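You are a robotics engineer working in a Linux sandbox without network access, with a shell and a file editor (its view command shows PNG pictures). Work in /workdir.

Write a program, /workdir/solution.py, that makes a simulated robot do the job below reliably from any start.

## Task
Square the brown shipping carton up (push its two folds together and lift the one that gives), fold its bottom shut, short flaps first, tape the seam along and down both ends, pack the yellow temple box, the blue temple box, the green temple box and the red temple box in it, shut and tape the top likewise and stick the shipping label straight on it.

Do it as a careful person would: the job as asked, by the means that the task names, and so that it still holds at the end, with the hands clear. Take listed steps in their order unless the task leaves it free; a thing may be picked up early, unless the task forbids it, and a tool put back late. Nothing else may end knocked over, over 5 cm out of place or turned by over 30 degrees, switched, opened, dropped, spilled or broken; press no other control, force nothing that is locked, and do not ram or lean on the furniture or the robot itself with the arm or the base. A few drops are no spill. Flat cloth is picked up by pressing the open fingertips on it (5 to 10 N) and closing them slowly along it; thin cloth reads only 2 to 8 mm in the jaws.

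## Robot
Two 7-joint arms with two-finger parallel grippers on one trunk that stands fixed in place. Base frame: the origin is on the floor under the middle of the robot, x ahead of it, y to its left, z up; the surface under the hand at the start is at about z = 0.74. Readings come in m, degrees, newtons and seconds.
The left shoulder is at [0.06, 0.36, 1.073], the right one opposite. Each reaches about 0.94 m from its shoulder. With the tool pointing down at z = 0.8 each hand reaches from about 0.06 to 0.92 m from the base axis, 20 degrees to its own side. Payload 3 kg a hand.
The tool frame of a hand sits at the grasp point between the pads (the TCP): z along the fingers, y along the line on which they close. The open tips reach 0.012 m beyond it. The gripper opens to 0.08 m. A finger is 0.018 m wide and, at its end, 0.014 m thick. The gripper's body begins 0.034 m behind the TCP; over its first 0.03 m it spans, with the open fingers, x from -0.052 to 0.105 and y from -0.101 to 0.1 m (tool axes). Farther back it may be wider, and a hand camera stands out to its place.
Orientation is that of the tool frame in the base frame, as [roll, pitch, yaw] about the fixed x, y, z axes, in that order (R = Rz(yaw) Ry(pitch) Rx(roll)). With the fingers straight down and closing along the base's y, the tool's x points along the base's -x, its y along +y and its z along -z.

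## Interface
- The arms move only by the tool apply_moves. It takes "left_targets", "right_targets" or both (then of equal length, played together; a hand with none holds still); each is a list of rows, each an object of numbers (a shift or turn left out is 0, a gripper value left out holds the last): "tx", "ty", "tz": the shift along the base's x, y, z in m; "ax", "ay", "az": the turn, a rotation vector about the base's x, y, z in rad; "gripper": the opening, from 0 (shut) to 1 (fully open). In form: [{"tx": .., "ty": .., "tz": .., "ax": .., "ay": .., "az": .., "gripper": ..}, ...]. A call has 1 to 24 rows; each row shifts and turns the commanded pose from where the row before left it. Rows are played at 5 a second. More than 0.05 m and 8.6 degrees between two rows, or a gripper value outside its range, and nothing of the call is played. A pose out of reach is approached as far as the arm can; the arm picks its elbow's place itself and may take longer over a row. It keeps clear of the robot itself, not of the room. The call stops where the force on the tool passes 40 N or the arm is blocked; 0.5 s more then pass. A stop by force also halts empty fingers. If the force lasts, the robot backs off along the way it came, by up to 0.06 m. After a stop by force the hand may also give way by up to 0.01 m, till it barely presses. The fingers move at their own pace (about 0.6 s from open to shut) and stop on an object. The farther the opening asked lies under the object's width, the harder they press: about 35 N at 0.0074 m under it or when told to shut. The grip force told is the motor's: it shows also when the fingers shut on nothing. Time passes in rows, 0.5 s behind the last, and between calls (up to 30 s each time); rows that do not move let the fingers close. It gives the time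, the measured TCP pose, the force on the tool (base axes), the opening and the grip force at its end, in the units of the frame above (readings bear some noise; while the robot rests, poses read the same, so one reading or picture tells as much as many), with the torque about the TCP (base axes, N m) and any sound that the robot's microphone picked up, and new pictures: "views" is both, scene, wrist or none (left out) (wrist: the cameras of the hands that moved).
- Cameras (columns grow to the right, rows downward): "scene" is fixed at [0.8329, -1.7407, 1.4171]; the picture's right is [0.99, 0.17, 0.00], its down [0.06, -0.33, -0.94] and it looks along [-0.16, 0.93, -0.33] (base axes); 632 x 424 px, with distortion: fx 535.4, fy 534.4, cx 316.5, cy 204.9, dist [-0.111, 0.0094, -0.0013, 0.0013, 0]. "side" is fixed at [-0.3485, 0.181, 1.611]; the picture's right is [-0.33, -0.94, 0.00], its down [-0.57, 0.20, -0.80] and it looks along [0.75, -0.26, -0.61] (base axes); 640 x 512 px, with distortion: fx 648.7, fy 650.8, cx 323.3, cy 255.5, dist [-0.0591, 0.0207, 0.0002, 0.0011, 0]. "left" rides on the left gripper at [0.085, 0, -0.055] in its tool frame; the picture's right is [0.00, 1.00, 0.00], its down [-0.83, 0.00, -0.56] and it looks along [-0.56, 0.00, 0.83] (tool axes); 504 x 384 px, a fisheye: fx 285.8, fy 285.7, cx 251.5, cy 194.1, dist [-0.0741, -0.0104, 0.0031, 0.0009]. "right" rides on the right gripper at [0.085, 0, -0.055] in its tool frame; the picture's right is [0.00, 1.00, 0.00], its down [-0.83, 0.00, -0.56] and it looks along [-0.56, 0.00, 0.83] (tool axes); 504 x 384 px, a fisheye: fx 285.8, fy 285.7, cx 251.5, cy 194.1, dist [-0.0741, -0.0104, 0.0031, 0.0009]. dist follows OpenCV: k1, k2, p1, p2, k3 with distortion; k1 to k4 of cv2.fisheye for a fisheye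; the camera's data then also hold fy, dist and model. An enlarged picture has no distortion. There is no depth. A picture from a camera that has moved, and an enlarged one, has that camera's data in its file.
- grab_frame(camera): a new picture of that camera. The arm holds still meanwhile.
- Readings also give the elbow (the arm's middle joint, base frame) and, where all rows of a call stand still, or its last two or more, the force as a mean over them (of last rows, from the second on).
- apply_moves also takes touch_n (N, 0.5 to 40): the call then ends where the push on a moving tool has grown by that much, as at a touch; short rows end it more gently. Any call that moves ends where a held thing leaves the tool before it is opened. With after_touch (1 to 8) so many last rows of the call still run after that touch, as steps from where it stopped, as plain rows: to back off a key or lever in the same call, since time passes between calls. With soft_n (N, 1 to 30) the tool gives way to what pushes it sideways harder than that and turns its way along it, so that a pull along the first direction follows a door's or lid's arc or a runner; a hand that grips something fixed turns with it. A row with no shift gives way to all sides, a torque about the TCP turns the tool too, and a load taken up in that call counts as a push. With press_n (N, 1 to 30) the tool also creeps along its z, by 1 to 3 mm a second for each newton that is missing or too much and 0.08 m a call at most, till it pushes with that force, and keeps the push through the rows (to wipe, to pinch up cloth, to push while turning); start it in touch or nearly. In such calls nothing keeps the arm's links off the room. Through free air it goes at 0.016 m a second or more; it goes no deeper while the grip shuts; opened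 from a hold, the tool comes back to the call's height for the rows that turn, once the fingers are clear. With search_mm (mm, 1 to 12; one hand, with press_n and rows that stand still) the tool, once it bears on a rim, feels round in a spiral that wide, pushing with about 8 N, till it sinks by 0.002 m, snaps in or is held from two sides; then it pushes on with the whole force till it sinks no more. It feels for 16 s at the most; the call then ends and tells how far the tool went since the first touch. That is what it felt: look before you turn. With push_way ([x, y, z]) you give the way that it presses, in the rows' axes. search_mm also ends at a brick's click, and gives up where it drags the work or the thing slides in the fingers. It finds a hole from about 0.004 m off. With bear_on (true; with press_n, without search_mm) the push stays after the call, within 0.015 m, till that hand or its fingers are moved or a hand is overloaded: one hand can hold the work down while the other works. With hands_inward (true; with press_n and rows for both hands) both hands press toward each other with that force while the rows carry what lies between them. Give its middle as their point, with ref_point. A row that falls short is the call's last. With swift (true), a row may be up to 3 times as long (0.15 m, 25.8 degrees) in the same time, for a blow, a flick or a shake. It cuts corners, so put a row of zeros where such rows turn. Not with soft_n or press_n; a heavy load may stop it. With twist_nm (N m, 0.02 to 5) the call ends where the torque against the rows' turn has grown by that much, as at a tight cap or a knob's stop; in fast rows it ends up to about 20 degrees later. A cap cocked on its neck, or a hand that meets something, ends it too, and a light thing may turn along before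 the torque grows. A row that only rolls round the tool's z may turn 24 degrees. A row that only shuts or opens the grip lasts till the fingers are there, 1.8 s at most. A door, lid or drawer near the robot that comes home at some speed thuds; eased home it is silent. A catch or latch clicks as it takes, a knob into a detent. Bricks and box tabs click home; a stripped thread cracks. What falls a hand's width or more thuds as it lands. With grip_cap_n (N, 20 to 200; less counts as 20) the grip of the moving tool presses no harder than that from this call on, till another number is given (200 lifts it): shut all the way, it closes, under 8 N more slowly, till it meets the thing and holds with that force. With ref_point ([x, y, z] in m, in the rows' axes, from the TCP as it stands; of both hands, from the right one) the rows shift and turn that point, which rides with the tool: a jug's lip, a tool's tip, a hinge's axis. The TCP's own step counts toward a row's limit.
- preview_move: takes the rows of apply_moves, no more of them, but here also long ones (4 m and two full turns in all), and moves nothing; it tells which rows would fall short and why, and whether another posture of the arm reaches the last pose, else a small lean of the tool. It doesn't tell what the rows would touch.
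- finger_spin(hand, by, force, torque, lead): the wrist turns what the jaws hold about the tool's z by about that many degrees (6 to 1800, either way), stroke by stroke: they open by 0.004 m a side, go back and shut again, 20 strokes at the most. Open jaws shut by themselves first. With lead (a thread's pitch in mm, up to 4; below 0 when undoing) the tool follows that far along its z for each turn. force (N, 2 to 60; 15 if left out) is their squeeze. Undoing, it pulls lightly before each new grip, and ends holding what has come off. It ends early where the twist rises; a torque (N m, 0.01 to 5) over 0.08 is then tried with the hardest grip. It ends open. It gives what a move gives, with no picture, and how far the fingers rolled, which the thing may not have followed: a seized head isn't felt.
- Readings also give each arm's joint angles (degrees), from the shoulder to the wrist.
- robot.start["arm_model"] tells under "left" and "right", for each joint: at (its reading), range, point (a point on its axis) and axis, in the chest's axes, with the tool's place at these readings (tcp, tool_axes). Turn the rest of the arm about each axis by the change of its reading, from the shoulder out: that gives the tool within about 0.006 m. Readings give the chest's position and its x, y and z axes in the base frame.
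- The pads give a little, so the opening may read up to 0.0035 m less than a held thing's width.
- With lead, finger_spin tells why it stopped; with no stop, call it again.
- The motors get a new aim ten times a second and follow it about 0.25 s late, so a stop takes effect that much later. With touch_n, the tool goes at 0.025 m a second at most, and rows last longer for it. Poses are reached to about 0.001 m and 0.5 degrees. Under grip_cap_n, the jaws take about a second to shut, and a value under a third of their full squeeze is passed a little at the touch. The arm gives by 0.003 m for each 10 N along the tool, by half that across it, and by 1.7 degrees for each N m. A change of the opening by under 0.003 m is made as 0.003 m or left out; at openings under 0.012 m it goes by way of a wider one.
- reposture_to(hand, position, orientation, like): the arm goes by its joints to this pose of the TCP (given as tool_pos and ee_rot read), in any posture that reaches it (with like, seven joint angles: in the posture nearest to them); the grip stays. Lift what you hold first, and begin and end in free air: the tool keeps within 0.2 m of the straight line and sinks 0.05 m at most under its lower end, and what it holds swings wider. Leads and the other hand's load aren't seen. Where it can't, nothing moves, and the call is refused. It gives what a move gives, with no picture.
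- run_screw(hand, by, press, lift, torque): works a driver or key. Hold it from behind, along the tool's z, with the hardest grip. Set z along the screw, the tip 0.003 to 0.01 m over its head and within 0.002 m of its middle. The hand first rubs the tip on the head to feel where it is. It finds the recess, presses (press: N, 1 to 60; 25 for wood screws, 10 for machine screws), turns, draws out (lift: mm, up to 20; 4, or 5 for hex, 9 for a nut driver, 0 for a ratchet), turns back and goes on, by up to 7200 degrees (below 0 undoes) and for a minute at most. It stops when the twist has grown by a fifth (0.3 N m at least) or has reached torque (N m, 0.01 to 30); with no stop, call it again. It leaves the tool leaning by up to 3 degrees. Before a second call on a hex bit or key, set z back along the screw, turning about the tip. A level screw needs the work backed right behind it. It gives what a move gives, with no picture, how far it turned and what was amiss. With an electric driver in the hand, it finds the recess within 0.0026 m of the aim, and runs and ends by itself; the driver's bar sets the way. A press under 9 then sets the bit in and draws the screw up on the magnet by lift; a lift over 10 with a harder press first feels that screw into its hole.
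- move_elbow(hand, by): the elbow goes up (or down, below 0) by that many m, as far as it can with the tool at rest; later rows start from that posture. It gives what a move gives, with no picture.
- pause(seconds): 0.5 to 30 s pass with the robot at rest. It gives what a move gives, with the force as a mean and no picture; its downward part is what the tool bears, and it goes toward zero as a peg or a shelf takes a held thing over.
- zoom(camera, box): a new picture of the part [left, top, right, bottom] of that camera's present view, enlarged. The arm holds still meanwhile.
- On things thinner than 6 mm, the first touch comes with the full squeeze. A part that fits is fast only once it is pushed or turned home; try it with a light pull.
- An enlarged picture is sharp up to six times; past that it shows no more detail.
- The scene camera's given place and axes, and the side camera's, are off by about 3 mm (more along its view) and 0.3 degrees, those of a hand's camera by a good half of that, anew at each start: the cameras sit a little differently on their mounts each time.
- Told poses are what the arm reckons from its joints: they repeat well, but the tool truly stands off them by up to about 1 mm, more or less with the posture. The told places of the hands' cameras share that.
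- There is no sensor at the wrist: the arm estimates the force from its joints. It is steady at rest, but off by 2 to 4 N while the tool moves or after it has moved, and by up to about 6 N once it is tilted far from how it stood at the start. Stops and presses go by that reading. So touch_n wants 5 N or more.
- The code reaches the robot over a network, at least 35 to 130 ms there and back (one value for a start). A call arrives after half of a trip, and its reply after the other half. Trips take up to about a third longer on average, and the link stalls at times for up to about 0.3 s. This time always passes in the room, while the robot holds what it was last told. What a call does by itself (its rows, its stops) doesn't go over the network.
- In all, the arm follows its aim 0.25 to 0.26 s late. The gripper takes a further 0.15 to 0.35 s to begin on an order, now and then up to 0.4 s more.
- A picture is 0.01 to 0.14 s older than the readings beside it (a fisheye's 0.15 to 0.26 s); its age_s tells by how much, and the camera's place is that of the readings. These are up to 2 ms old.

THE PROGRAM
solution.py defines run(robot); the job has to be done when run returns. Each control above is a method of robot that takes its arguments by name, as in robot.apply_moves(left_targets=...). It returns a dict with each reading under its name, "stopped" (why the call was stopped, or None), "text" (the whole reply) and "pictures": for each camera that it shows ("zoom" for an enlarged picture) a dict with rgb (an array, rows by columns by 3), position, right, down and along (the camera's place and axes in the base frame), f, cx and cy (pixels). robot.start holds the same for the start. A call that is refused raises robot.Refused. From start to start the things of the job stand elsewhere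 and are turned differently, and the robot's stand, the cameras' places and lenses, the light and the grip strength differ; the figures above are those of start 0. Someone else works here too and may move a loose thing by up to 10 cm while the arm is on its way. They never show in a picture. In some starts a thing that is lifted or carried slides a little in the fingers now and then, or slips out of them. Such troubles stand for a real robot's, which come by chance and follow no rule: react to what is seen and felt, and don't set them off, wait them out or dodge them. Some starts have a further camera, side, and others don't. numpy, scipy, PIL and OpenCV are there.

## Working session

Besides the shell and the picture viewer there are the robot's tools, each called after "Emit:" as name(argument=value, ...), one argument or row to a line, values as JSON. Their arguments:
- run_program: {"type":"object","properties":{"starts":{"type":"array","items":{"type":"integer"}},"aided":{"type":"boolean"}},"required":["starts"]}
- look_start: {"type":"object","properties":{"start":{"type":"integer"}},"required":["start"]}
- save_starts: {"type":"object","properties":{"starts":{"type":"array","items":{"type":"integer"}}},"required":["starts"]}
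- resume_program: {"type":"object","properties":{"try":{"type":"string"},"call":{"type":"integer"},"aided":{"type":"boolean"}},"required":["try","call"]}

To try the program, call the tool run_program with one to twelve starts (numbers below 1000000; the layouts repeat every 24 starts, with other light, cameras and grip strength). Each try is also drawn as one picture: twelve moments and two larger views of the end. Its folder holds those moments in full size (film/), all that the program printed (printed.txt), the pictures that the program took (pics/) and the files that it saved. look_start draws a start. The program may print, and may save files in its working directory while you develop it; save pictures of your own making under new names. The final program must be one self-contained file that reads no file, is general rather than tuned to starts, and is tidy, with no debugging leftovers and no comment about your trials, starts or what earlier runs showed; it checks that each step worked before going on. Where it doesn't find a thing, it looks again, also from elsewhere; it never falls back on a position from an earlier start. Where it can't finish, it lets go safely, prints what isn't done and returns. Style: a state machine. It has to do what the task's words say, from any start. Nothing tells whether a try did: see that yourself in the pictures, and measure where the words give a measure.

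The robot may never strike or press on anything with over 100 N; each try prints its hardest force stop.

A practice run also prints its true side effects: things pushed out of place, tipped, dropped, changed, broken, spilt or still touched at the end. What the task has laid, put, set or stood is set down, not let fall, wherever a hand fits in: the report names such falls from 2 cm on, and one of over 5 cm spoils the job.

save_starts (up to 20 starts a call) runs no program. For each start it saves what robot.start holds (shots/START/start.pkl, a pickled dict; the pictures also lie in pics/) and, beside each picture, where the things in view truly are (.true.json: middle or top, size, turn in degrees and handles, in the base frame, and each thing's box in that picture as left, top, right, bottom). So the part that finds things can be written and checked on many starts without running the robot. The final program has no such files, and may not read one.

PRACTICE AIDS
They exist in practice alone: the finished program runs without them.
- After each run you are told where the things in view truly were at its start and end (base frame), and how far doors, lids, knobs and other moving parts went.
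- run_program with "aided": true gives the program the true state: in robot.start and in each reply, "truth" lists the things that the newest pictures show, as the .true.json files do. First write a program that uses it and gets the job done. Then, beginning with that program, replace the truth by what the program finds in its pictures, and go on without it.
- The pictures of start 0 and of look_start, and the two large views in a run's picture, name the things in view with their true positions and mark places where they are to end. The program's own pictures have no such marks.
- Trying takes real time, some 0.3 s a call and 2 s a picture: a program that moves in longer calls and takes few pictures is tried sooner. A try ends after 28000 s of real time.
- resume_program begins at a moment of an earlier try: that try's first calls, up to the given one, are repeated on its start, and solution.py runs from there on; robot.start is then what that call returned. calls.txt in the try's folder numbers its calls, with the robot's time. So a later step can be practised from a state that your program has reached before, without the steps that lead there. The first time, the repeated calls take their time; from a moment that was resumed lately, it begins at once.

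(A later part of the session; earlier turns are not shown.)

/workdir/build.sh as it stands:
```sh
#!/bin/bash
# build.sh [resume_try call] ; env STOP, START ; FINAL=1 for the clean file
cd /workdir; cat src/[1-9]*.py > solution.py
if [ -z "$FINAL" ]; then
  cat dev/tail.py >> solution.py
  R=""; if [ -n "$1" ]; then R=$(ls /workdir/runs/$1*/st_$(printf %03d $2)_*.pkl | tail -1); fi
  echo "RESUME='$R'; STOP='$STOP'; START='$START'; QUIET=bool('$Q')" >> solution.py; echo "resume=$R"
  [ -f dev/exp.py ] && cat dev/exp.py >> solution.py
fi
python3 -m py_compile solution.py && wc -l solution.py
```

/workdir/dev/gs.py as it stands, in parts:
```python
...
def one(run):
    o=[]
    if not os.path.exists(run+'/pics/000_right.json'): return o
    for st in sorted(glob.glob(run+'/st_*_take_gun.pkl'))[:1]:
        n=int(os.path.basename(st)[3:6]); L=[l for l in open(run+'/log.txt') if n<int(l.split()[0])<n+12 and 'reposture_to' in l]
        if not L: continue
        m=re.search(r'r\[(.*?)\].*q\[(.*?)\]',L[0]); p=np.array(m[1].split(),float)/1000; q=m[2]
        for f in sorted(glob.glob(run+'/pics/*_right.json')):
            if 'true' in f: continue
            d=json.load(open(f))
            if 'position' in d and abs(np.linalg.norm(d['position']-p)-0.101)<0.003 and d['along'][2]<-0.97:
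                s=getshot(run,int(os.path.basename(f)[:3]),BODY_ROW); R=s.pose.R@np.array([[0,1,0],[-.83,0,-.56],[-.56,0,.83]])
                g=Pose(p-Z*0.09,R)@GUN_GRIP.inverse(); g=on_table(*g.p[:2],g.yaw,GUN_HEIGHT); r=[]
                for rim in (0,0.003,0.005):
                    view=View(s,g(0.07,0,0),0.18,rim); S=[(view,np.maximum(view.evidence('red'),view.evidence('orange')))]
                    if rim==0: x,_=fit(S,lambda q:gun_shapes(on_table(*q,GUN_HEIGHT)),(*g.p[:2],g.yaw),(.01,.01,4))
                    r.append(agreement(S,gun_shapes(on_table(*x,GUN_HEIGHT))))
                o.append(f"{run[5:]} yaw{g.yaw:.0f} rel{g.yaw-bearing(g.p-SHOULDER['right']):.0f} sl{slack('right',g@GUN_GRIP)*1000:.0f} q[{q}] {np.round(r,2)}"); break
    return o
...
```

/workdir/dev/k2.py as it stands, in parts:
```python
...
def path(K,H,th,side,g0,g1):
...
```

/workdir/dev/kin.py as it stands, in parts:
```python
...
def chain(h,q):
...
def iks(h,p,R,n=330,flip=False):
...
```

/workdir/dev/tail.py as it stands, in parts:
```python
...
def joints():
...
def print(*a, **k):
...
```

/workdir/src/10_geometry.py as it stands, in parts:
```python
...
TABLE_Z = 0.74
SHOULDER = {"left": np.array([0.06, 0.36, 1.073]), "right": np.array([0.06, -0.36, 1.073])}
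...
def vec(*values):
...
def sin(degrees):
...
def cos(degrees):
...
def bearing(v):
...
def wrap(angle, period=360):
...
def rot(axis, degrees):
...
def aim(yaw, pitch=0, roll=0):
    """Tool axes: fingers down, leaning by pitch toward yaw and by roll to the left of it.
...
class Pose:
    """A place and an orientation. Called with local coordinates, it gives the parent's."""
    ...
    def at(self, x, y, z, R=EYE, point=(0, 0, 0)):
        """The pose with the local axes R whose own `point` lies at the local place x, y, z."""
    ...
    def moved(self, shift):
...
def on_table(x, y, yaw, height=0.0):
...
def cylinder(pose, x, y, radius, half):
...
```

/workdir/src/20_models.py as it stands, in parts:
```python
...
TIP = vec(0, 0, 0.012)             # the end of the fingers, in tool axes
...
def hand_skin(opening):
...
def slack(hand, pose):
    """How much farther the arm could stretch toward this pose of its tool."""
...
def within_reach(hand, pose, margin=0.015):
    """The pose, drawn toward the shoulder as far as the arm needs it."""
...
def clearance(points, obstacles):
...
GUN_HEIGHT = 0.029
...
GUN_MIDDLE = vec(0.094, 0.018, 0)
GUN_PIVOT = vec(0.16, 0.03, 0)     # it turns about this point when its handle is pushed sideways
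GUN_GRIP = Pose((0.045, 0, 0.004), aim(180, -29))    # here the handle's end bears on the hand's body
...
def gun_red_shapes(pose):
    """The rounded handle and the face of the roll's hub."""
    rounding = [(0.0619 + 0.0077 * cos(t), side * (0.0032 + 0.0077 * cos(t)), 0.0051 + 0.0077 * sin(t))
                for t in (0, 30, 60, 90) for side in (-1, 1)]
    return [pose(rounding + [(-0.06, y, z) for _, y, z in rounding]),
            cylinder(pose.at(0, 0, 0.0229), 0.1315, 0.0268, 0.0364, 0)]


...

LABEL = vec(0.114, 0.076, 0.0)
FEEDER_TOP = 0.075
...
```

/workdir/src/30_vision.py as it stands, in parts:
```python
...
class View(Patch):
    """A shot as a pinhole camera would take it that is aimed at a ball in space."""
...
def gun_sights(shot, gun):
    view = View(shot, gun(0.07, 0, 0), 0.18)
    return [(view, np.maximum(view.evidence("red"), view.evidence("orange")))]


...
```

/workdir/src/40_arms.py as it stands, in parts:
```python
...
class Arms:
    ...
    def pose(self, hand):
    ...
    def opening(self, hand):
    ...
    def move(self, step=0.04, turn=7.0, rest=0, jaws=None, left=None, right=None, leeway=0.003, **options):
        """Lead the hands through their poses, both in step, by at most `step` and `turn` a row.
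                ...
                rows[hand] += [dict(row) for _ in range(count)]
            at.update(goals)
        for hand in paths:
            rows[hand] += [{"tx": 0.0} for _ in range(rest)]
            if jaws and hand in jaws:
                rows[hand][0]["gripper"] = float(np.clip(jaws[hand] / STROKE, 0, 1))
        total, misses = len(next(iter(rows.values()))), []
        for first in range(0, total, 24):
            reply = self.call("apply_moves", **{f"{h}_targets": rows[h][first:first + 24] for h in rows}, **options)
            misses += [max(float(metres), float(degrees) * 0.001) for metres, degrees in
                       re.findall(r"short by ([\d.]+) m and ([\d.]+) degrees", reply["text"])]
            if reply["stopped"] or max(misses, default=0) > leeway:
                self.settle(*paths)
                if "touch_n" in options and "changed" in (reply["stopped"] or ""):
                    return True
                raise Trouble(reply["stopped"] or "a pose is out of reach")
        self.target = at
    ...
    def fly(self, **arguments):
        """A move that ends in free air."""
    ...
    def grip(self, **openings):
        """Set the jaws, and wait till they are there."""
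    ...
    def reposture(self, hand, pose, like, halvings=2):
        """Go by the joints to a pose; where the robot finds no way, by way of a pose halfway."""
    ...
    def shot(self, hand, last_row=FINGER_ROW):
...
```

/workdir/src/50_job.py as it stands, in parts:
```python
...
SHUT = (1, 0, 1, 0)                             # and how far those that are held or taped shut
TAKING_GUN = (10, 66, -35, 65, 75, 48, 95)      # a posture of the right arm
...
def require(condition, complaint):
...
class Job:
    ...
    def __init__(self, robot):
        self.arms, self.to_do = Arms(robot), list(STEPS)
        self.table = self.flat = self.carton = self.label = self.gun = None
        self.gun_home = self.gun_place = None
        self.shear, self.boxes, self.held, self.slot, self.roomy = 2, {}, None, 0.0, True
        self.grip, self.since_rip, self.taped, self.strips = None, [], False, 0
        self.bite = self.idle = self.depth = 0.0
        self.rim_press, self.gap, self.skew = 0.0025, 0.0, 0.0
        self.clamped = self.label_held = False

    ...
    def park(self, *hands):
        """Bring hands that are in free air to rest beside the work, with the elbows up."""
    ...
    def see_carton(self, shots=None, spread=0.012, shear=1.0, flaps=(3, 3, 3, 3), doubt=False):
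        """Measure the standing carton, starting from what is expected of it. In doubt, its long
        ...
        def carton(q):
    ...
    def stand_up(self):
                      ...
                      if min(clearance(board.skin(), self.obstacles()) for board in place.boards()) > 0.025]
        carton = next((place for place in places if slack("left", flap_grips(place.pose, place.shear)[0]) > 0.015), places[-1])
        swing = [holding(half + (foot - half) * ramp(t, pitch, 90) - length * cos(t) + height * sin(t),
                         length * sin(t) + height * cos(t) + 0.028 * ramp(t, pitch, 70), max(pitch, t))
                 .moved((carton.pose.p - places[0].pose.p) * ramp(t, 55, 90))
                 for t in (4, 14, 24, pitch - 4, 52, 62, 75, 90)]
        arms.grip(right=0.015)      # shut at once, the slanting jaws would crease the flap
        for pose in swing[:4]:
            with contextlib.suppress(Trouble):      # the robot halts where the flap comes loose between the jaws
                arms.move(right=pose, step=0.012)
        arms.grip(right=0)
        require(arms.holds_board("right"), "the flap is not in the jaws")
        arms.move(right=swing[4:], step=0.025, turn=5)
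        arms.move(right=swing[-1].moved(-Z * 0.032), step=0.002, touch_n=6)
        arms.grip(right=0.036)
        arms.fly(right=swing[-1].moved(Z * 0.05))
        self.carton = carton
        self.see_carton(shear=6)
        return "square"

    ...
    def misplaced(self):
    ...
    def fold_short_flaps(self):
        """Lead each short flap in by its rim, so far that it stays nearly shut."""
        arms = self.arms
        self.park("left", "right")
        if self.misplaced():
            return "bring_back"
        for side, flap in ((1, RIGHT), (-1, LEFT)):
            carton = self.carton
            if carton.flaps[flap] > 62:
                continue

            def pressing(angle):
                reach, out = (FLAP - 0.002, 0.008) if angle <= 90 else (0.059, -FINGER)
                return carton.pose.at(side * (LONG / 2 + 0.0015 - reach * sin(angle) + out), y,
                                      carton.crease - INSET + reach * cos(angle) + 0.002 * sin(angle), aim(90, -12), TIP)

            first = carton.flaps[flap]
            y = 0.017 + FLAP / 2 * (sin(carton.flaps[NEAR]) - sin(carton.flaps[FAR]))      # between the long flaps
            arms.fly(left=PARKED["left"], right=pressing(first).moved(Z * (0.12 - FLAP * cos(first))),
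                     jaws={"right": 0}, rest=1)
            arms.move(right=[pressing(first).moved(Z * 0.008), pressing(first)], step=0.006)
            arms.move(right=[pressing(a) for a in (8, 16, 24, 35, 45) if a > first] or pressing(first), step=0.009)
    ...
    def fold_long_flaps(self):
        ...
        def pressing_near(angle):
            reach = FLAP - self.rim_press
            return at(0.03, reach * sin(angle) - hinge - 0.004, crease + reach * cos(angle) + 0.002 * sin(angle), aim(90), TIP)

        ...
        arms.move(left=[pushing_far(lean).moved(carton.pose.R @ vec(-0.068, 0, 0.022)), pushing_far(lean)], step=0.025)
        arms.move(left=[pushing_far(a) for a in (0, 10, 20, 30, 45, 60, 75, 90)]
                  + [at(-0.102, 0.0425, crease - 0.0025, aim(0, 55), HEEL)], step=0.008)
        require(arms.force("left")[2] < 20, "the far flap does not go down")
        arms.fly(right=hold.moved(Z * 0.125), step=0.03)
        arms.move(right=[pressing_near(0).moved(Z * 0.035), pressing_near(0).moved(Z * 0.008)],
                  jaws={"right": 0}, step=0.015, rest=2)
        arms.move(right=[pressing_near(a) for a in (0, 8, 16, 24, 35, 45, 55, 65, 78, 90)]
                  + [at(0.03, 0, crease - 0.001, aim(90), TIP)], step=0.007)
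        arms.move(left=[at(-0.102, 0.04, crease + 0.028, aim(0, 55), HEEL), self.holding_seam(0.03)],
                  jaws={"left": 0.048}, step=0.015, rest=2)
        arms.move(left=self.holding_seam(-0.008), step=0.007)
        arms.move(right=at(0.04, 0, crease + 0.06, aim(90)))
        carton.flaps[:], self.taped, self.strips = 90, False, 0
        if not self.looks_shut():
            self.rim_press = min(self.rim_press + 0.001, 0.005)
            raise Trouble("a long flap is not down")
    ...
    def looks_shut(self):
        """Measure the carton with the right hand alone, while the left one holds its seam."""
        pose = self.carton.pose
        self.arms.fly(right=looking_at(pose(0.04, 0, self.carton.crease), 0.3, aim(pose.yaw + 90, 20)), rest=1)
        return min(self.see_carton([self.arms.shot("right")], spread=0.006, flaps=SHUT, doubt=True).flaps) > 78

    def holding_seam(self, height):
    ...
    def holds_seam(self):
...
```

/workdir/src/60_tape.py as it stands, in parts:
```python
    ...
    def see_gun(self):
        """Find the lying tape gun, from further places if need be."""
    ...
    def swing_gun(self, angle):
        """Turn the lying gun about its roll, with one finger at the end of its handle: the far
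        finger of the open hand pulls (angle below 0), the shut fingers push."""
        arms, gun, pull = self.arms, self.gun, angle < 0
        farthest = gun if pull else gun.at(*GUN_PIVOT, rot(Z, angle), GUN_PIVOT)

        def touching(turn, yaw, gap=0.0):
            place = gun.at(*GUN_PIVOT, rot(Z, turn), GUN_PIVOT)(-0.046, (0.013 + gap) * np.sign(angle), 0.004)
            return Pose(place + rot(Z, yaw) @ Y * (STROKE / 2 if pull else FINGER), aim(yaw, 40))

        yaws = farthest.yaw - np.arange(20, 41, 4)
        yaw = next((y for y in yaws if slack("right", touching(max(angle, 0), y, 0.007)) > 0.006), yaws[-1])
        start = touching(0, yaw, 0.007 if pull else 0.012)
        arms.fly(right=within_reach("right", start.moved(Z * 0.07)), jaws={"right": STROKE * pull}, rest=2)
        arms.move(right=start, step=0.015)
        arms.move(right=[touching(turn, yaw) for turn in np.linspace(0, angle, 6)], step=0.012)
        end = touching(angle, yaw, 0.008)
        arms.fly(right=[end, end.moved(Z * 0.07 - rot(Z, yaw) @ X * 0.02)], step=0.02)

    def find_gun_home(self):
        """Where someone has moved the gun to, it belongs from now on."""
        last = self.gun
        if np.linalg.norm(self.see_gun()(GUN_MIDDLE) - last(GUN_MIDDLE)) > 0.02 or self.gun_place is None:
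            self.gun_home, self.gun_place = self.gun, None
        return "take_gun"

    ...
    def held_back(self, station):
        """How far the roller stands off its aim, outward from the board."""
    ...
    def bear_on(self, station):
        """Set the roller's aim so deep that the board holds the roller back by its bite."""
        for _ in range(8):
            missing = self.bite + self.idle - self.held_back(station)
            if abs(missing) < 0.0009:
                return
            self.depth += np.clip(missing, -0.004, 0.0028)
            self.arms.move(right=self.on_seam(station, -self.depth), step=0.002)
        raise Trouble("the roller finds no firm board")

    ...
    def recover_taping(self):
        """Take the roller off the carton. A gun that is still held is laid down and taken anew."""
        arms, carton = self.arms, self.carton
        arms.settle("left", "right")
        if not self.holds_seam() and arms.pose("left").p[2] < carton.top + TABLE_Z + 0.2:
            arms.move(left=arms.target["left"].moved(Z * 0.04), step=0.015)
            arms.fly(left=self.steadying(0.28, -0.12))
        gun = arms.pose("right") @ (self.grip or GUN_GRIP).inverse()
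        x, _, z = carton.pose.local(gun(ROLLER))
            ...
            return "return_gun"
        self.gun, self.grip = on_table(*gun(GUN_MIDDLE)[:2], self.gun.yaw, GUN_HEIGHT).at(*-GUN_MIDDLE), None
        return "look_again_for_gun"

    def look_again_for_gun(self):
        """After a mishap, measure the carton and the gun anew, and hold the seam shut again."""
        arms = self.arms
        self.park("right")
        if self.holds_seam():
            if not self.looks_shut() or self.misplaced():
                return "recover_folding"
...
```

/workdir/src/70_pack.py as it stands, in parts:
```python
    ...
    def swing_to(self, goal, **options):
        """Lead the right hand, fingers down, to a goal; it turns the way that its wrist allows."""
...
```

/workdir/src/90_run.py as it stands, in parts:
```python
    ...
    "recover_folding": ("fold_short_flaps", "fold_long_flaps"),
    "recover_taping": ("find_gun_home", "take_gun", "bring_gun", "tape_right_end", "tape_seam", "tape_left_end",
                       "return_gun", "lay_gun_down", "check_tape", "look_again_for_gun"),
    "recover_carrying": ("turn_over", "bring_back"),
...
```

```bash
cd /workdir; d=runs/089_start145; f() { grep -v grab_frame | sed 's/apply_moves/am/; s/reposture_to/rp/; s/K[bt][0-9]* //g; s/[FLR][bw][0-9]* //g' | cut -c1-${1:-200}; }; awk '$1>131 && $1<164' $d/log.txt | f 130; grep -A9 "^132 tape_seam" $d/out.txt | cut -c1-130; grep -h "lay -10\.\.\|lay 15" runs/089*/out.txt | cut -c1-100
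```

```text
132 am t=286.0 r[752 -549 1030] F[1 -2 -5] w21.8 q[-78 63 71 93 20 50 -44]    |  cart[-3 -1] 0.4
133 am t=286.7 r[752 -550 1029] F[-0 -2 -3] w21.8 q[-78 63 71 93 20 50 -44]    |  cart[-3 -1] 0.4
134 am t=289.0 r[740 -531 1048] F[0 -2 0] w22.1 q[-82 59 74 100 20 44 -48]    |  cart[-3 -1] 0.4
135 am t=289.8 r[740 -531 1048] F[-1 -1 0] w22.1 q[-82 59 74 100 20 44 -48]    |  cart[-3 -1] 0.4
136 am t=290.6 r[740 -531 1046] F[0 -2 1] w22.3 q[-82 59 74 101 20 44 -48]    |  cart[-3 -1] 0.4
137 am t=291.3 r[740 -531 1044] F[1 -2 1] w22.6 q[-82 59 74 101 20 44 -48]    |  cart[-3 -1] 0.4
138 am t=292.1 r[740 -530 1043] F[-0 -3 1] w22.8 q[-82 59 74 101 20 44 -48]    |  cart[-3 -1] 0.4
139 am t=292.8 r[739 -531 1041] F[-0 -1 -0] w22.8 q[-82 60 74 101 20 44 -48]    |  cart[-3 -2] 0.4
140 am t=293.6 r[740 -531 1040] F[0 -2 1] w23.0 q[-82 60 74 101 20 44 -48]    |  cart[-3 -1] 0.4
141 am t=294.3 r[740 -531 1039] F[1 -3 2] w23.0 q[-82 60 74 101 20 44 -48]    |  cart[-3 -1] 0.4
142 am t=296.6 r[726 -511 1057] F[0 -0 -1] w23.5 q[-86 56 77 108 20 38 -52] rip   |  cart[-3 -2] 0.4
143 am t=297.4 r[725 -511 1056] F[2 -2 2] w23.5 q[-86 56 77 108 20 38 -52]    |  cart[-3 -2] 0.4
144 am t=299.7 r[710 -491 1068] F[1 -3 3] w23.8 q[-89 54 81 114 20 32 -55] rip   |  cart[-3 -2] 0.4
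145 am t=300.5 r[710 -490 1067] F[2 -3 4] w24.0 q[-89 54 81 114 20 32 -55]    |  cart[-3 -2] 0.4
146 am t=302.6 r[695 -468 1079] F[-0 -2 4] w24.2 q[-93 52 86 121 19 26 -57] rip   |  cart[-3 -2] 0.4
147 move_elbow t=303.7 r[695 -469 1078] F[-0 -3 4] w24.5 q[-93 59 87 121 4 25 -47]    |  cart[-3 -2] 0.4
148 move_elbow t=304.9 r[694 -469 1078] F[2 -1 2] w24.5 q[-94 67 88 121 -14 26 -35]    |  cart[-3 -2] 0.4
149 move_elbow t=306.0 r[695 -469 1078] F[-0 -2 1] w24.5 q[-94 75 90 120 -29 28 -24]    |  cart[-3 -2] 0.4
150 move_elbow t=307.0 r[695 -469 1078] F[0 -1 0] w24.7 q[-93 82 91 119 -40 32 -18]    |  cart[-3 -2] 0.4
151 am t=308.0 r[695 -469 1076] F[1 -2 4] w24.7 q[-93 82 91 119 -40 32 -18]    |  cart[-3 -2] 0.4
152 am t=310.5 r[675 -441 1089] F[1 -1 3] w25.0 q[-96 77 92 126 -44 26 -16] rip   |  cart[-3 -2] 0.4
153 move_elbow t=311.6 r[675 -441 1089] F[1 -0 2] w25.2 q[-95 85 94 124 -55 31 -9]    |  cart[-3 -2] 0.4
154 am t=312.3 r[675 -441 1088] F[1 -1 5] w25.2 q[-95 85 94 124 -55 31 -9]    |  cart[-3 -2] 0.4
155 am t=315.1 r[652 -409 1100] F[2 -2 4] w25.9 q[-98 79 94 131 -62 24 -5] rip   |  cart[-3 -2] 0.4
156 am t=317.6 r[630 -380 1108] F[1 -1 6] w26.9 q[-100 72 94 136 -70 18 1] rip   |  cart[-3 -2] 0.4
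157 am t=319.4 r[617 -362 1111] F[1 -4 10] w27.1 q[-100 68 94 138 -74 15 6] rip   |  cart[-3 -2] 0.4
158 am t=320.1 r[617 -362 1111] F[1 -2 8] w27.1 q[-100 68 94 139 -74 15 6]    |  cart[-3 -2] 0.4
159 am t=321.7 r[607 -348 1113] F[2 -3 9] w27.1 q[-101 65 95 140 -77 12 10]    |  cart[-3 -2] 0.4
160 am t=323.2 r[597 -334 1114] F[3 -4 10] w27.4 q[-102 61 95 142 -81 10 15] rip   |  cart[-3 -2] 0.4
161 am t=324.4 l[516 -212 974] F[0 0 -0] w48.0 q[54 32 6 97 105 -5 -105]    |  cart[-3 -2] 0.4
162 am t=328.4 l[536 -130 1219] F[0 -1 -0] w0.0 q[39 14 0 84 28 70 -141]    |  cart[-3 -2] 0.4
163 rp t=329.2 l[537 -130 1218] F[0 -1 -0] w0.0 q[42 14 -4 84 30 71 -142]    |  cart[-3 -2] 0.4
132 tape_seam t=286 real=473
  132-142 lay 100..100 depth13.6 w23.5 q[-86 56 77 108 20 38 -52] cart[-3 -2] 0.4 r
  142-146 lay 75..75 depth17.2 w24.2 q[-93 52 86 121 19 26 -57] cart[-3 -2] 0.4 rr
  150-152 lay 60..60 depth20.0 w25.0 q[-96 77 92 126 -44 26 -16] cart[-3 -2] 0.4 r
  153-155 lay 45..45 depth21.6 w25.9 q[-98 79 94 131 -62 24 -5] cart[-3 -2] 0.4 r
  155-156 lay 30..30 depth21.6 w26.9 q[-100 72 94 136 -70 18 1] cart[-3 -2] 0.4 r
  156-157 lay 15..15 depth21.6 w27.1 q[-100 68 94 138 -74 15 6] cart[-3 -2] 0.4 r
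  157-160 lay -10..-10 depth20.6 w27.4 q[-102 61 95 142 -81 10 15] cart[-3 -2] 0.4 r
    171 free lag-0.9 F-5.9 cant2
  172 inhand d[3 0 -0] piv0.0 s0.60 w21.8 grip25 err h[1 -0 -1] c[1 -1 -1]
  107-111 lay 154..126 depth0.0 w22.0 q[-72 70 68 89 23 50 -40] cart[-3 -2] -0.4 rr
  127-128 lay 15..15 depth2.5 w22.0 q[-93 73 98 136 -89 23 23] cart[-2 -3] -0.4 r
  128-130 lay -10..-10 depth2.5 w22.0 q[-93 70 99 138 -95 22 30] cart[-2 -3] -0.4 r
  125-130 lay 154..126 depth1.5 w22.1 q[-72 71 66 81 20 58 -38] cart[-3 -2] 0.4 rr
  156-157 lay 15..15 depth21.6 w27.1 q[-100 68 94 138 -74 15 6] cart[-3 -2] 0.4 r
  157-160 lay -10..-10 depth20.6 w27.4 q[-102 61 95 142 -81 10 15] cart[-3 -2] 0.4 r
  300-305 lay 154..126 depth1.9 w22.1 q[-82 68 68 93 23 50 -41] cart[-3 -1] 0.7 rrr
  325-327 lay 15..15 depth7.8 w23.5 q[-104 67 97 139 -85 16 21] cart[-3 -1] 0.7 
  327-330 lay -10..-10 depth6.7 w23.5 q[-105 62 100 142 -94 15 32] cart[-3 -1] 0.7 rr
  593-598 lay 154..126 depth1.5 w22.1 q[-80 74 64 94 20 50 -47] cart[-2 -1] 0.2 rr
  619-621 lay 15..15 depth12.5 w24.7 q[-101 73 86 143 -103 13 26] cart[-2 -1] 0.2 r
  621-624 lay -10..-10 depth11.3 w24.7 q[-101 75 88 146 -113 18 35] cart[-2 -1] 0.2 r
  107-112 lay 154..126 depth0.9 w21.8 q[-69 72 66 81 21 53 -38] cart[-2 -2] -0.9 rr
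  128-129 lay 15..15 depth3.4 w21.8 q[-92 73 96 133 -84 22 17] cart[-2 -2] -0.9 r
  129-131 lay -10..-10 depth3.4 w21.8 q[-93 70 98 136 -92 21 26] cart[-2 -2] -0.9 r
  406-410 lay 154..126 depth0.0 w21.8 q[-75 76 65 92 21 47 -46] cart[1 -1] -0.4 rr
  425-426 lay 15..15 depth2.5 w21.8 q[-92 70 86 136 -109 14 37] cart[1 -1] -0.4 r
  426-428 lay -10..-10 depth2.5 w21.8 q[-91 72 89 140 -118 19 45] cart[1 -1] -0.4 r
  107-112 lay 154..126 depth1.0 w21.9 q[-69 74 71 88 18 44 -36] cart[-2 -1] -0.2 rrr
  128-130 lay 15..15 depth3.8 w22.1 q[-84 66 95 130 -95 19 33] cart[-2 -1] -0.2 r
  130-132 lay -10..-10 depth3.8 w22.0 q[-84 64 97 132 -102 21 41] cart[-2 -1] -0.2 r
  417-422 lay 154..126 depth2.6 w22.0 q[-67 77 64 86 22 46 -45] cart[-2 -1] -0.6 rrr
  437-438 lay 15..15 depth2.5 w21.9 q[-83 72 86 130 -111 18 40] cart[-2 -1] -0.6 r
  438-440 lay -10..-10 depth2.5 w21.9 q[-82 73 88 133 -119 22 47] cart[-2 -1] -0.6 r
  106-111 lay 154..126 depth2.8 w22.0 q[-66 75 71 82 16 48 -35] cart[-5 -1] -1.0 rrr
  126-127 lay 15..15 depth3.6 w22.0 q[-84 66 94 129 -86 18 24] cart[-4 -1] -1.0 r
  127-129 lay -10..-10 depth3.6 w22.0 q[-84 62 96 132 -96 17 35] cart[-4 -1] -1.0 r
  419-424 lay 154..126 depth2.8 w22.0 q[-68 77 64 87 22 46 -46] cart[-4 -1] 0.0 rrr
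  439-440 lay 15..15 depth3.4 w22.0 q[-83 67 84 130 -112 12 43] cart[-4 -1] 0.0 r
  440-442 lay -10..-10 depth3.4 w22.0 q[-83 69 87 133 -120 18 50] cart[-4 -1] 0.0 r
  107-112 lay 154..126 depth1.9 w21.8 q[-67 75 71 84 15 46 -34] cart[-5 -2] -0.4 rrr
  127-128 lay 15..15 depth1.5 w21.8 q[-84 64 93 128 -88 16 28] cart[-4 -3] -0.4 r
  128-130 lay -10..-10 depth1.5 w21.8 q[-84 60 95 130 -98 16 39] cart[-5 -2] -0.4 r
  401-406 lay 154..126 depth2.3 w21.8 q[-68 77 64 87 23 44 -46] cart[-4 -4] -0.3 rrr
  421-422 lay 15..15 depth2.5 w21.8 q[-82 70 85 129 -112 15 44] cart[-4 -4] -0.3 r
  422-424 lay -10..-10 depth2.5 w21.8 q[-82 70 88 132 -120 21 51] cart[-4 -4] -0.3 r
  119-123 lay 154..126 depth0.0 w22.0 q[-67 76 72 86 14 45 -34] cart[-4 -5] -1.0 rr
  137-139 lay 15..15 depth1.6 w22.0 q[-82 64 94 129 -90 17 30] cart[-4 -5] -1.0 r
  139-141 lay -10..-10 depth1.6 w22.0 q[-83 61 96 131 -98 18 39] cart[-4 -5] -1.0 r
  404-408 lay 154..126 depth0.0 w22.0 q[-67 77 64 86 23 45 -46] cart[-2 -4] -0.2 rr
  424-425 lay 15..15 depth1.5 w22.0 q[-82 71 85 129 -112 16 42] cart[-2 -4] -0.2 r
  425-427 lay -10..-10 depth1.5 w22.0 q[-81 72 88 132 -121 22 50] cart[-2 -4] -0.2 r
  107-112 lay 154..126 depth1.0 w22.0 q[-69 74 71 87 18 45 -36] cart[-2 -0] -0.9 rrr
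  127-128 lay 15..15 depth3.5 w22.0 q[-85 63 94 130 -91 16 31] cart[-2 -0] -0.9 r
  128-130 lay -10..-10 depth3.5 w22.0 q[-86 60 96 132 -100 17 41] cart[-2 -0] -0.9 r
  397-402 lay 154..126 depth1.0 w22.0 q[-68 77 64 86 22 46 -45] cart[-1 0] -0.6 rrr
  418-419 lay 15..15 depth5.1 w22.3 q[-82 67 84 129 -112 13 44] cart[-1 0] -0.6 r
  419-422 lay -10..-10 depth4.1 w22.0 q[-82 68 87 132 -121 19 51] cart[-1 0] -0.6 r
  118-126 lay 154..126 depth20.1 w21.8 q[-71 73 72 96 15 36 -42] cart[10 75] 28.6 
  106-112 lay 154..126 depth3.9 w22.0 q[-70 74 71 89 18 44 -36] cart[-6 -0] 0.0 rrr
  128-129 lay 15..15 depth5.5 w22.4 q[-84 66 94 130 -94 19 33] cart[-5 -1] 0.0 r
  129-131 lay -10..-10 depth5.5 w22.4 q[-84 63 96 132 -102 20 42] cart[-5 -1] 0.0 r
  389-395 lay 154..126 depth4.5 w22.0 q[-68 77 64 87 23 46 -46] cart[-6 -1] -0.6 rrr
  411-412 lay 15..15 depth3.9 w22.0 q[-83 68 84 130 -110 13 42] cart[-6 -1] -0.6 r
  412-414 lay -10..-10 depth3.9 w22.0 q[-82 69 87 133 -119 19 49] cart[-6 -1] -0.6 r
  119-124 lay 154..126 depth2.5 w21.8 q[-70 72 69 86 19 51 -38] cart[-5 -4] -0.5 rrr
  139-140 lay 15..15 depth2.5 w22.1 q[-91 72 97 135 -86 22 20] cart[-5 -4] -0.5 r
  140-142 lay -10..-10 depth2.5 w22.1 q[-91 69 99 138 -94 22 28] cart[-5 -4] -0.5 r
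  107-112 lay 154..126 depth2.3 w22.0 q[-68 74 71 85 17 46 -36] cart[-3 0] -0.6 rrr
  127-128 lay 15..15 depth3.5 w22.0 q[-84 68 94 129 -91 20 27] cart[-2 -1] -0.6 r
  128-130 lay -10..-10 depth3.5 w22.0 q[-84 64 96 132 -98 20 36] cart[-2 -1] -0.6 r
  378-383 lay 154..126 depth2.6 w22.0 q[-69 77 65 88 22 45 -46] cart[-2 -0] 0.1 rrr
  399-400 lay 15..15 depth3.5 w22.0 q[-84 72 86 131 -111 17 40] cart[-2 -0] 0.1 r
  400-402 lay -10..-10 depth3.5 w22.0 q[-84 73 88 134 -120 22 47] cart[-2 -0] 0.1 r
```

```bash
cd /workdir; d=runs/089_start145; f() { grep -v grab_frame | sed 's/apply_moves/am/; s/reposture_to/rp/; s/K[bt][0-9]* //g; s/[FLR][bw][0-9]* //g' | cut -c1-${1:-200}; }; awk '$1>163 && $1<219' $d/log.txt | f 130 | awk 'NR<10 || NR>33'; for r in runs/079* runs/08*; do g=$(grep -m1 -o "grip[0-9]*" $r/out.txt 2>/dev/null); [ -n "$g" ] && echo -n "${r#runs/}:$g "; done; echo; grep -h "free lag" runs/089*/out.txt runs/085*/out.txt | awk '{print $3}' | sort | uniq -c | tr '\n' ' '
```

```text
164 am t=330.9 r[585 -318 1114] F[2 -2 11] w28.3 q[-103 59 96 143 -88 8 23] rip   |  cart[-3 -2] 0.4
165 am t=332.7 r[573 -301 1115] F[2 -3 13] w28.6 q[-103 57 98 144 -96 8 32] rip   |  cart[-3 -2] 0.4
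166 am t=334.4 r[561 -284 1116] F[-0 -3 12] w29.0 q[-104 56 101 145 -103 9 39] rip   |  cart[-6 -2] 0.4
167 am t=336.2 r[548 -266 1116] F[2 -1 10] w29.5 q[-103 58 103 146 -109 13 45]    |  cart[-21 -1] 0.4
168 am t=338.0 r[537 -249 1116] F[1 -1 8] w29.8 q[-103 59 105 148 -112 16 49]    |  cart[-33 -1] 0.4
169 am t=339.7 r[524 -232 1115] F[1 2 6] w29.8 q[-103 59 108 150 -115 18 52]    |  cart[-41 -1] 0.4
170 am t=342.8 r[561 -283 1139] F[-0 -0 -6] w21.8 q[-105 56 105 145 -94 12 32]    |  cart[38 -7] 0.4
171 am t=343.8 r[561 -282 1139] F[-0 -1 -6] w21.8 q[-105 56 105 145 -94 12 32]    |  cart[38 -7] 0.4
173 am t=346.9 r[556 -286 1132] F[0 -1 5] w21.8 q[-106 58 103 146 -100 10 37] rip   |  cart[38 -7] 0.4
201 am t=392.4 r[536 -222 1133] F[1 -2 8] w21.8 q[-103 53 113 148 -102 20 45]    |  cart[12 -7] 0.4
202 am t=393.2 r[535 -222 1133] F[1 -2 11] w21.8 q[-103 53 113 148 -102 20 45]    |  cart[11 -6] 0.4
203 am t=394.9 r[524 -205 1131] F[0 -1 5] w21.8 q[-103 52 115 149 -105 22 50]    |  cart[-1 -6] 0.4
204 am t=398.1 r[426 -62 1006] F[2 -1 -4] w21.8 q[-82 9 139 158 -121 75 69]    |  cart[27 -7] 0.4
205 am t=401.3 l[609 -226 952] F[-0 -0 -0] w0.0 q[44 48 -2 69 35 53 -150]    |  cart[27 -7] 0.4
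206 am t=402.8 l[610 -226 944] F[-2 1 16] w0.0 q[44 48 -1 70 35 52 -150]    |  cart[27 -6] 0.4
207 am t=405.7 r[408 -39 985] F[3 -0 -5] w21.8 q[-78 1 140 155 -115 75 73]    |  cart[27 -6] 0.4
208 am t=406.7 r[408 -40 980] F[2 0 -6] w21.8 q[-77 0 140 155 -115 74 74]    |  cart[27 -6] 0.4
210 am t=409.4 r[402 -52 980] F[2 0 -5] w21.8 q[-78 4 138 159 -121 76 75]    |  cart[27 -6] 0.4
211 am t=410.4 r[403 -54 980] F[2 0 -6] w21.8 q[-78 4 138 160 -122 76 75]    |  cart[27 -6] 0.4
212 am t=411.4 r[406 -57 980] F[1 -1 -5] w21.8 q[-78 4 138 160 -123 76 75]    |  cart[27 -6] 0.4
213 am t=412.3 r[406 -59 980] F[2 1 -3] w21.8 q[-78 5 137 160 -123 76 75]    |  cart[27 -6] 0.4
214 am t=413.3 r[409 -61 980] F[3 1 -5] w21.8 q[-78 5 137 160 -124 76 75]    |  cart[27 -6] 0.4
215 am t=414.2 r[410 -63 980] F[1 1 -5] w21.8 q[-78 5 137 160 -124 76 75]    |  cart[27 -6] 0.4
216 am t=415.2 r[412 -65 980] F[2 -1 -5] w21.8 q[-79 5 136 160 -124 76 75]    |  cart[27 -6] 0.4
217 am t=416.1 r[414 -67 979] F[1 1 -7] w21.8 q[-79 5 136 160 -125 76 75]    |  cart[27 -6] 0.4
218 am t=417.1 r[415 -70 980] F[1 2 -6] w21.8 q[-79 6 136 161 -126 76 75]    |  cart[27 -6] 0.4
079_start3:grip22 079_start4:grip22 079_start5:grip42 079_start7:grip25 079_start8:grip35 080_start35:grip39 080_start36:grip29 080_start37:grip37 080_start44:grip35 080_start46:grip35 080_start47:grip27 081_start25:grip22 081_start60:grip41 081_start68:grip28 081_start70:grip21 081_start71:grip40 082_start33:grip45 085_start120:grip32 085_start122:grip44 085_start123:grip37 085_start124:grip43 085_start125:grip35 085_start127:grip22 085_start128:grip24 085_start129:grip36 085_start133:grip27 085_start139:grip30 085_start141:grip34 085_start143:grip37 089_start144:grip26 089_start145:grip25 089_start152:grip30 089_start154:grip30 089_start155:grip27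 089_start156:grip45 089_start159:grip41 089_start160:grip29 089_start161:grip37 089_start162:grip22 089_start164:grip35 089_start166:grip42 
      2 lag-0.0       5 lag-0.1       6 lag-0.2       3 lag-0.3       5 lag-0.4       5 lag-0.5       1 lag-0.7       1 lag-0.8       4 lag-0.9       2 lag-1.1       1 lag-1.2       1 lag-1.3       1 lag-1.5       1 lag-1.7       1 lag-1.9       1 lag-2.1       1 lag-3.5       4 lag0.0       7 lag0.1       5 lag0.2       5 lag0.3       6 lag0.4       1 lag0.5       2 lag0.6       3 lag0.7       1 lag0.8       2 lag0.9       3 lag1.0       1 lag1.1       1 lag1.2       2 lag1.3       1 lag1.4       1 lag1.6       1 lag1.7       2 lag1.8       1 lag2.3       1 lag3.1       1 lag3.2 
```

```bash
cd /workdir; cat > /tmp/k.py <<'E'
import sys; sys.path.insert(0,'/workdir/dev')
from ld import *
import kin
for d in (0.62,0.7,0.76,0.79):
  for rel in (5,12,20,26,32,40,48,56,64):
    g=on_table(0.06+d*cos(-10),-0.36+d*sin(-10),rel-10,GUN_HEIGHT); o=f'd{d} rel{rel} sl{slack("right",g@GUN_GRIP)*1000:.0f} '
    for h in (0.09,0):
        P=(g@GUN_GRIP).moved(Z*h); Q=kin.iks('right',P.p,P.R); Q=Q[np.abs(Q[:,0])<110] if len(Q) else Q
        if len(Q): q=Q[np.linalg.norm(Q-TAKING_GUN,axis=1).argmin()]; o+=f' {np.round(q).astype(int).tolist()} ez{kin.chain("right",q)[0][0,2,2]:.2f}'
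    print(o)
E
python3 /tmp/k.py
```

```text
d0.62 rel5 sl186  [33, 41, -41, 112, 81, 20, 117] ez1.27 [30, 53, -36, 105, 98, 20, 105] ez1.21
d0.62 rel12 sl186  [36, 43, -45, 112, 85, 26, 108] ez1.27 [28, 52, -35, 106, 98, 22, 97] ez1.22
d0.62 rel20 sl186  [31, 39, -40, 112, 83, 27, 100] ez1.28 [24, 50, -32, 106, 96, 25, 89] ez1.22
d0.62 rel26 sl185  [26, 37, -35, 112, 79, 27, 95] ez1.29 [25, 49, -33, 106, 95, 28, 84] ez1.23
d0.62 rel32 sl184  [31, 39, -41, 112, 82, 34, 89] ez1.28 [30, 52, -41, 107, 98, 36, 80] ez1.22
d0.62 rel40 sl182  [27, 37, -37, 112, 79, 36, 83] ez1.29 [30, 52, -41, 107, 96, 41, 74] ez1.22
d0.62 rel48 sl180  [26, 36, -38, 112, 77, 41, 77] ez1.29 [12, 44, -21, 107, 81, 32, 69] ez1.25
d0.62 rel56 sl176  [22, 35, -34, 111, 72, 43, 72] ez1.29 [23, 48, -35, 107, 86, 45, 63] ez1.23
d0.62 rel64 sl172  [24, 36, -38, 111, 71, 49, 66] ez1.29 [15, 45, -27, 106, 77, 43, 59] ez1.24
d0.7 rel5 sl110  [-33, 45, 23, 99, -41, 13, -157] ez1.24 [-30, 56, 18, 92, -51, 8, -149] ez1.19
d0.7 rel12 sl109  [-38, 47, 29, 99, -41, 14, -166] ez1.24 [19, 59, -30, 89, 80, 23, 114] ez1.17
d0.7 rel20 sl109  [25, 50, -40, 95, 76, 33, 111] ez1.23 [17, 58, -28, 89, 80, 25, 105] ez1.18
d0.7 rel26 sl108  [24, 49, -38, 95, 76, 35, 105] ez1.23 [23, 61, -39, 89, 89, 35, 98] ez1.17
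d0.7 rel32 sl107  [23, 49, -39, 94, 76, 39, 99] ez1.23 [16, 57, -30, 89, 81, 33, 93] ez1.18
d0.7 rel40 sl105  [22, 48, -38, 94, 75, 42, 92] ez1.23 [17, 57, -31, 89, 82, 38, 86] ez1.18
d0.7 rel48 sl102  [18, 47, -34, 93, 71, 45, 86] ez1.24 [14, 56, -29, 89, 78, 41, 80] ez1.19
d0.7 rel56 sl99  [20, 49, -39, 92, 73, 52, 79] ez1.23 [15, 57, -31, 88, 78, 47, 74] ez1.19
d0.7 rel64 sl95  [16, 47, -34, 91, 68, 54, 74] ez1.24 [12, 56, -28, 87, 72, 49, 69] ez1.19
d0.76 rel5 sl52  [-28, 53, 21, 83, -31, 20, -167] ez1.20 [-26, 64, 19, 76, -36, 15, -164] ez1.14
d0.76 rel12 sl52  [-32, 55, 26, 82, -31, 21, -176] ez1.20 [-29, 66, 24, 76, -35, 16, -174] ez1.14
d0.76 rel20 sl51  [-36, 57, 32, 82, -31, 23, -186] ez1.19 [18, 71, -40, 72, 81, 35, 116] ez1.12
d0.76 rel26 sl50  [21, 61, -43, 78, 76, 43, 113] ez1.17 [15, 68, -34, 72, 77, 36, 110] ez1.13
d0.76 rel32 sl49  [20, 60, -43, 77, 76, 45, 107] ez1.18 [14, 68, -33, 72, 76, 38, 104] ez1.13
d0.76 rel40 sl47  [17, 58, -39, 77, 73, 48, 100] ez1.18 [15, 69, -37, 71, 81, 45, 96] ez1.13
d0.76 rel48 sl44  [16, 59, -39, 76, 73, 52, 93] ez1.18 [10, 66, -30, 70, 74, 46, 90] ez1.13
d0.76 rel56 sl40  [13, 58, -36, 74, 69, 56, 87] ez1.19 [12, 68, -36, 69, 77, 53, 83] ez1.13
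d0.76 rel64 sl36  [11, 58, -35, 73, 67, 60, 81] ez1.18 [8, 66, -29, 68, 70, 55, 78] ez1.13
d0.79 rel5 sl23  [-23, 58, 18, 72, -24, 24, -173] ez1.17 [-22, 69, 17, 65, -26, 19, -172] ez1.11
d0.79 rel12 sl22  [-27, 59, 23, 72, -23, 24, -182] ez1.17 [-25, 70, 21, 65, -25, 20, -182] ez1.11
d0.79 rel20 sl22  [-29, 60, 27, 72, -21, 26, -193] ez1.17 [-28, 72, 26, 65, -25, 22, -193] ez1.10
d0.79 rel26 sl21  [18, 67, -46, 67, 76, 46, 118] ez1.14 [11, 74, -35, 60, 73, 38, 117] ez1.09
d0.79 rel32 sl20  [13, 64, -38, 67, 69, 46, 113] ez1.15 [10, 73, -33, 60, 71, 40, 111] ez1.10
d0.79 rel40 sl18  [13, 65, -40, 65, 72, 51, 105] ez1.15 [9, 74, -34, 59, 73, 45, 103] ez1.10
d0.79 rel48 sl15  [12, 65, -39, 64, 72, 55, 98] ez1.15 [8, 74, -34, 58, 73, 50, 96] ez1.10
d0.79 rel56 sl11  [9, 64, -35, 62, 68, 58, 92] ez1.15 [6, 73, -31, 56, 69, 53, 90] ez1.10
d0.79 rel64 sl6  [7, 64, -34, 60, 66, 63, 86] ez1.15 [5, 74, -31, 54, 69, 59, 84] ez1.09
```

```bash
cd /workdir; python3 - <<'E'
def sub(p, *pairs):
    s=open(p).read()
    for a,b in pairs:
        assert s.count(a)==1,(p,a,s.count(a)); s=s.replace(a,b)
    open(p,'w').write(s)
sub('src/30_vision.py',('View(shot, gun(0.07, 0, 0), 0.18)','View(shot, gun(0.07, 0, 0), 0.18, 0.003)'))
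sub('src/20_models.py',
('GUN_PIVOT = vec(0.16, 0.03, 0) ','GUN_HUB = vec(0.1315, 0.0268, 0.0229)     # the middle of the roll\'s face, where a low knob stands\nGUN_PIVOT = vec(0.16, 0.03, 0) '),
('cylinder(pose.at(0, 0, 0.0229), 0.1315, 0.0268, 0.0364, 0)]','cylinder(pose.at(*GUN_HUB), 0, 0, 0.0364, 0)]'),
('''LABEL = vec(0.114''','''def ease_of_taking(gun):
    """By how much the right arm's reach and its wrist's range allow the grip on the lying gun."""
    askew = abs(wrap(gun.yaw - bearing(gun.p - SHOULDER["right"]) - 37))
    return min(0.012, slack("right", gun @ GUN_GRIP), 0.0025 * (12 - askew))


LABEL = vec(0.114'''))
sub('src/60_tape.py',
('''    def find_gun_home(self):''','''    def way_of_sliding(self):
        """The right hand's way with the knob of the lying gun, till the gun lies clear of the carton
        with its handle to the robot; None where the hand can't get at the knob."""
        hub, skin, boards = self.gun(GUN_HUB), hand_skin(0.045), self.carton.boards()
        place = within_reach("right", self.carton.pose.at(0.32, 0.09, hub[2] - TABLE_Z, aim(0), TIP), 0.02)(TIP)
        outward = bearing(place - SHOULDER["right"])
        turn = wrap(outward + 30 - self.gun.yaw)
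        ways = [[Pose().at(*point, aim(outward + 45 + spin + share * turn), TIP)
                 for point, share in ((hub, 0), (place, 0), (place, 0.33), (place, 0.67), (place, 1))]
                for spin in sorted(range(-140, 141, 10), key=lambda spin: abs(spin + turn / 2)) if abs(spin + turn) < 141]
        return next((way for way in ways
                     if all(min(slack("right", pose), clearance(pose(skin), boards)) > 0.008 for pose in way)), None)

    def slide_gun(self):
        """Pinch the knob on the gun's roll and slide the gun to where it can be taken."""
        arms, way = self.arms, self.way_of_sliding()
        self.swing_to(way[0].moved(Z * 0.2), jaws={"right": 0.045})
        arms.move(right=way[0].moved(Z * 0.012), step=0.03)
        require(arms.move(right=way[0].moved(-Z * 0.008), step=0.002, touch_n=7), "the tape gun's roll is not felt")
        way = [pose.moved(Z * (arms.target["right"].p[2] - pose.p[2] + 0.001)) for pose in way]
        arms.move(right=way[0])
        arms.grip(right=0)
        require(arms.opening("right") > 0.015, "the tape gun's knob is not in the jaws")
        arms.move(right=way[1:], step=0.015, turn=5)
        arms.grip(right=0.045)
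        arms.fly(right=way[-1].moved(Z * 0.2))
        return "look_again_for_gun"

    def find_gun_home(self):'''),
('''        arms = self.arms

        def can_take(gun, margin):
            return (slack("right", gun @ GUN_GRIP) > margin
                    and wrap(gun.yaw - bearing(gun.p - SHOULDER["right"])) < 48 - 400 * margin)

        if not can_take(self.gun, 0.003):
            self.swing_gun(next((a for a in range(-6, -46, -2)
                                 if can_take(self.gun.at(*GUN_PIVOT, rot(Z, a), GUN_PIVOT), 0.012)), -45))
            require(can_take(self.see_gun(), 0.003), "the tape gun is out of reach")
        arms.reposture("right", (self.gun @ GUN_GRIP).moved(Z * 0.09), TAKING_GUN)
''','''        arms = self.arms
        if ease_of_taking(self.gun) < 0.003:
            if self.way_of_sliding():
                return "slide_gun"
            angles = [side * angle for angle in range(6, 46, 2) for side in (-1, 1)]
            self.swing_gun(max(angles, key=lambda angle: ease_of_taking(swung(self.gun, angle))))
            require(ease_of_taking(self.see_gun()) >= 0.003, "the tape gun is out of reach")
        arms.reposture("right", (self.gun @ GUN_GRIP).moved(Z * 0.09), TAKING_GUN)
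        require(arms.joints("right")[4] > 0, "the right wrist is turned the wrong way")
'''),
('farthest = gun if pull else gun.at(*GUN_PIVOT, rot(Z, angle), GUN_PIVOT)','farthest = swung(gun, max(angle, 0))'),
('place = gun.at(*GUN_PIVOT, rot(Z, turn), GUN_PIVOT)(-0.046','place = swung(gun, turn)(-0.046'),
('''            missing = self.bite + self.idle - self.held_back(station)
''','''            missing = self.bite + self.idle - self.held_back(station)
            pried = self.arms.opening("right") - 0.0227      # a weak grip gives way before the arm does
            if pried > 0:
                missing = min(missing, -0.002 * (pried > 0.0008))
'''),
('''        self.gun, self.grip = on_table(*gun(GUN_MIDDLE)[:2], self.gun.yaw, GUN_HEIGHT).at(*-GUN_MIDDLE), None
        return "look_again_for_gun"
''','''        if self.grip:
            self.gun, self.grip = on_table(*gun(GUN_MIDDLE)[:2], self.gun.yaw, GUN_HEIGHT).at(*-GUN_MIDDLE), None
        self.searches += self.taped and carton.upright      # once the top is taped, the job can go on without the gun
        return "look_again_for_gun" if self.searches < 4 else "check_tape"
'''),
('''        if self.holds_seam():
            if not self.looks_shut() or self.misplaced():''','''        if self.taped:
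            self.park("left")
            self.see_carton(spread=0.02, flaps=SHUT)
        elif self.holds_seam():
            if not self.looks_shut() or self.misplaced():'''),
('and hold the seam shut again."""','and hold an untaped seam shut again."""'))
sub('src/20_models.py',('''def ease_of_taking(gun):''','''def swung(gun, angle):
    return gun.at(*GUN_PIVOT, rot(Z, angle), GUN_PIVOT)


def ease_of_taking(gun):'''))
sub('src/50_job.py',
('self.grip, self.since_rip, self.taped, self.strips = None, [], False, 0','self.grip, self.since_rip, self.taped, self.strips, self.searches = None, [], False, 0, 0'),
('''        return min(self.see_carton([self.arms.shot("right")], spread=0.006, flaps=SHUT, doubt=True).flaps) > 78
''','''        with contextlib.suppress(Trouble):
            return min(self.see_carton([self.arms.shot("right")], spread=0.006, flaps=SHUT, doubt=True).flaps) > 78
        return False
'''),
('return at(0.03, reach * sin(angle)','return at(0.04, reach * sin(angle)'),
('[at(0.03, 0, crease - 0.001','[at(0.04, 0, crease - 0.001'))
sub('src/90_run.py',('"find_gun_home", "take_gun", "bring_gun", "tape_right_end", "tape_seam", "tape_left_end",\n                       "return_gun",','"find_gun_home", "slide_gun", "take_gun", "bring_gun", "tape_right_end", "tape_seam",\n                       "tape_left_end", "return_gun",'))
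E
STOP=turn_over ./build.sh 089_start144 164
```

```text
resume=/workdir/runs/089_start144/st_164_look_again_for_gun.pkl
2142 solution.py
```

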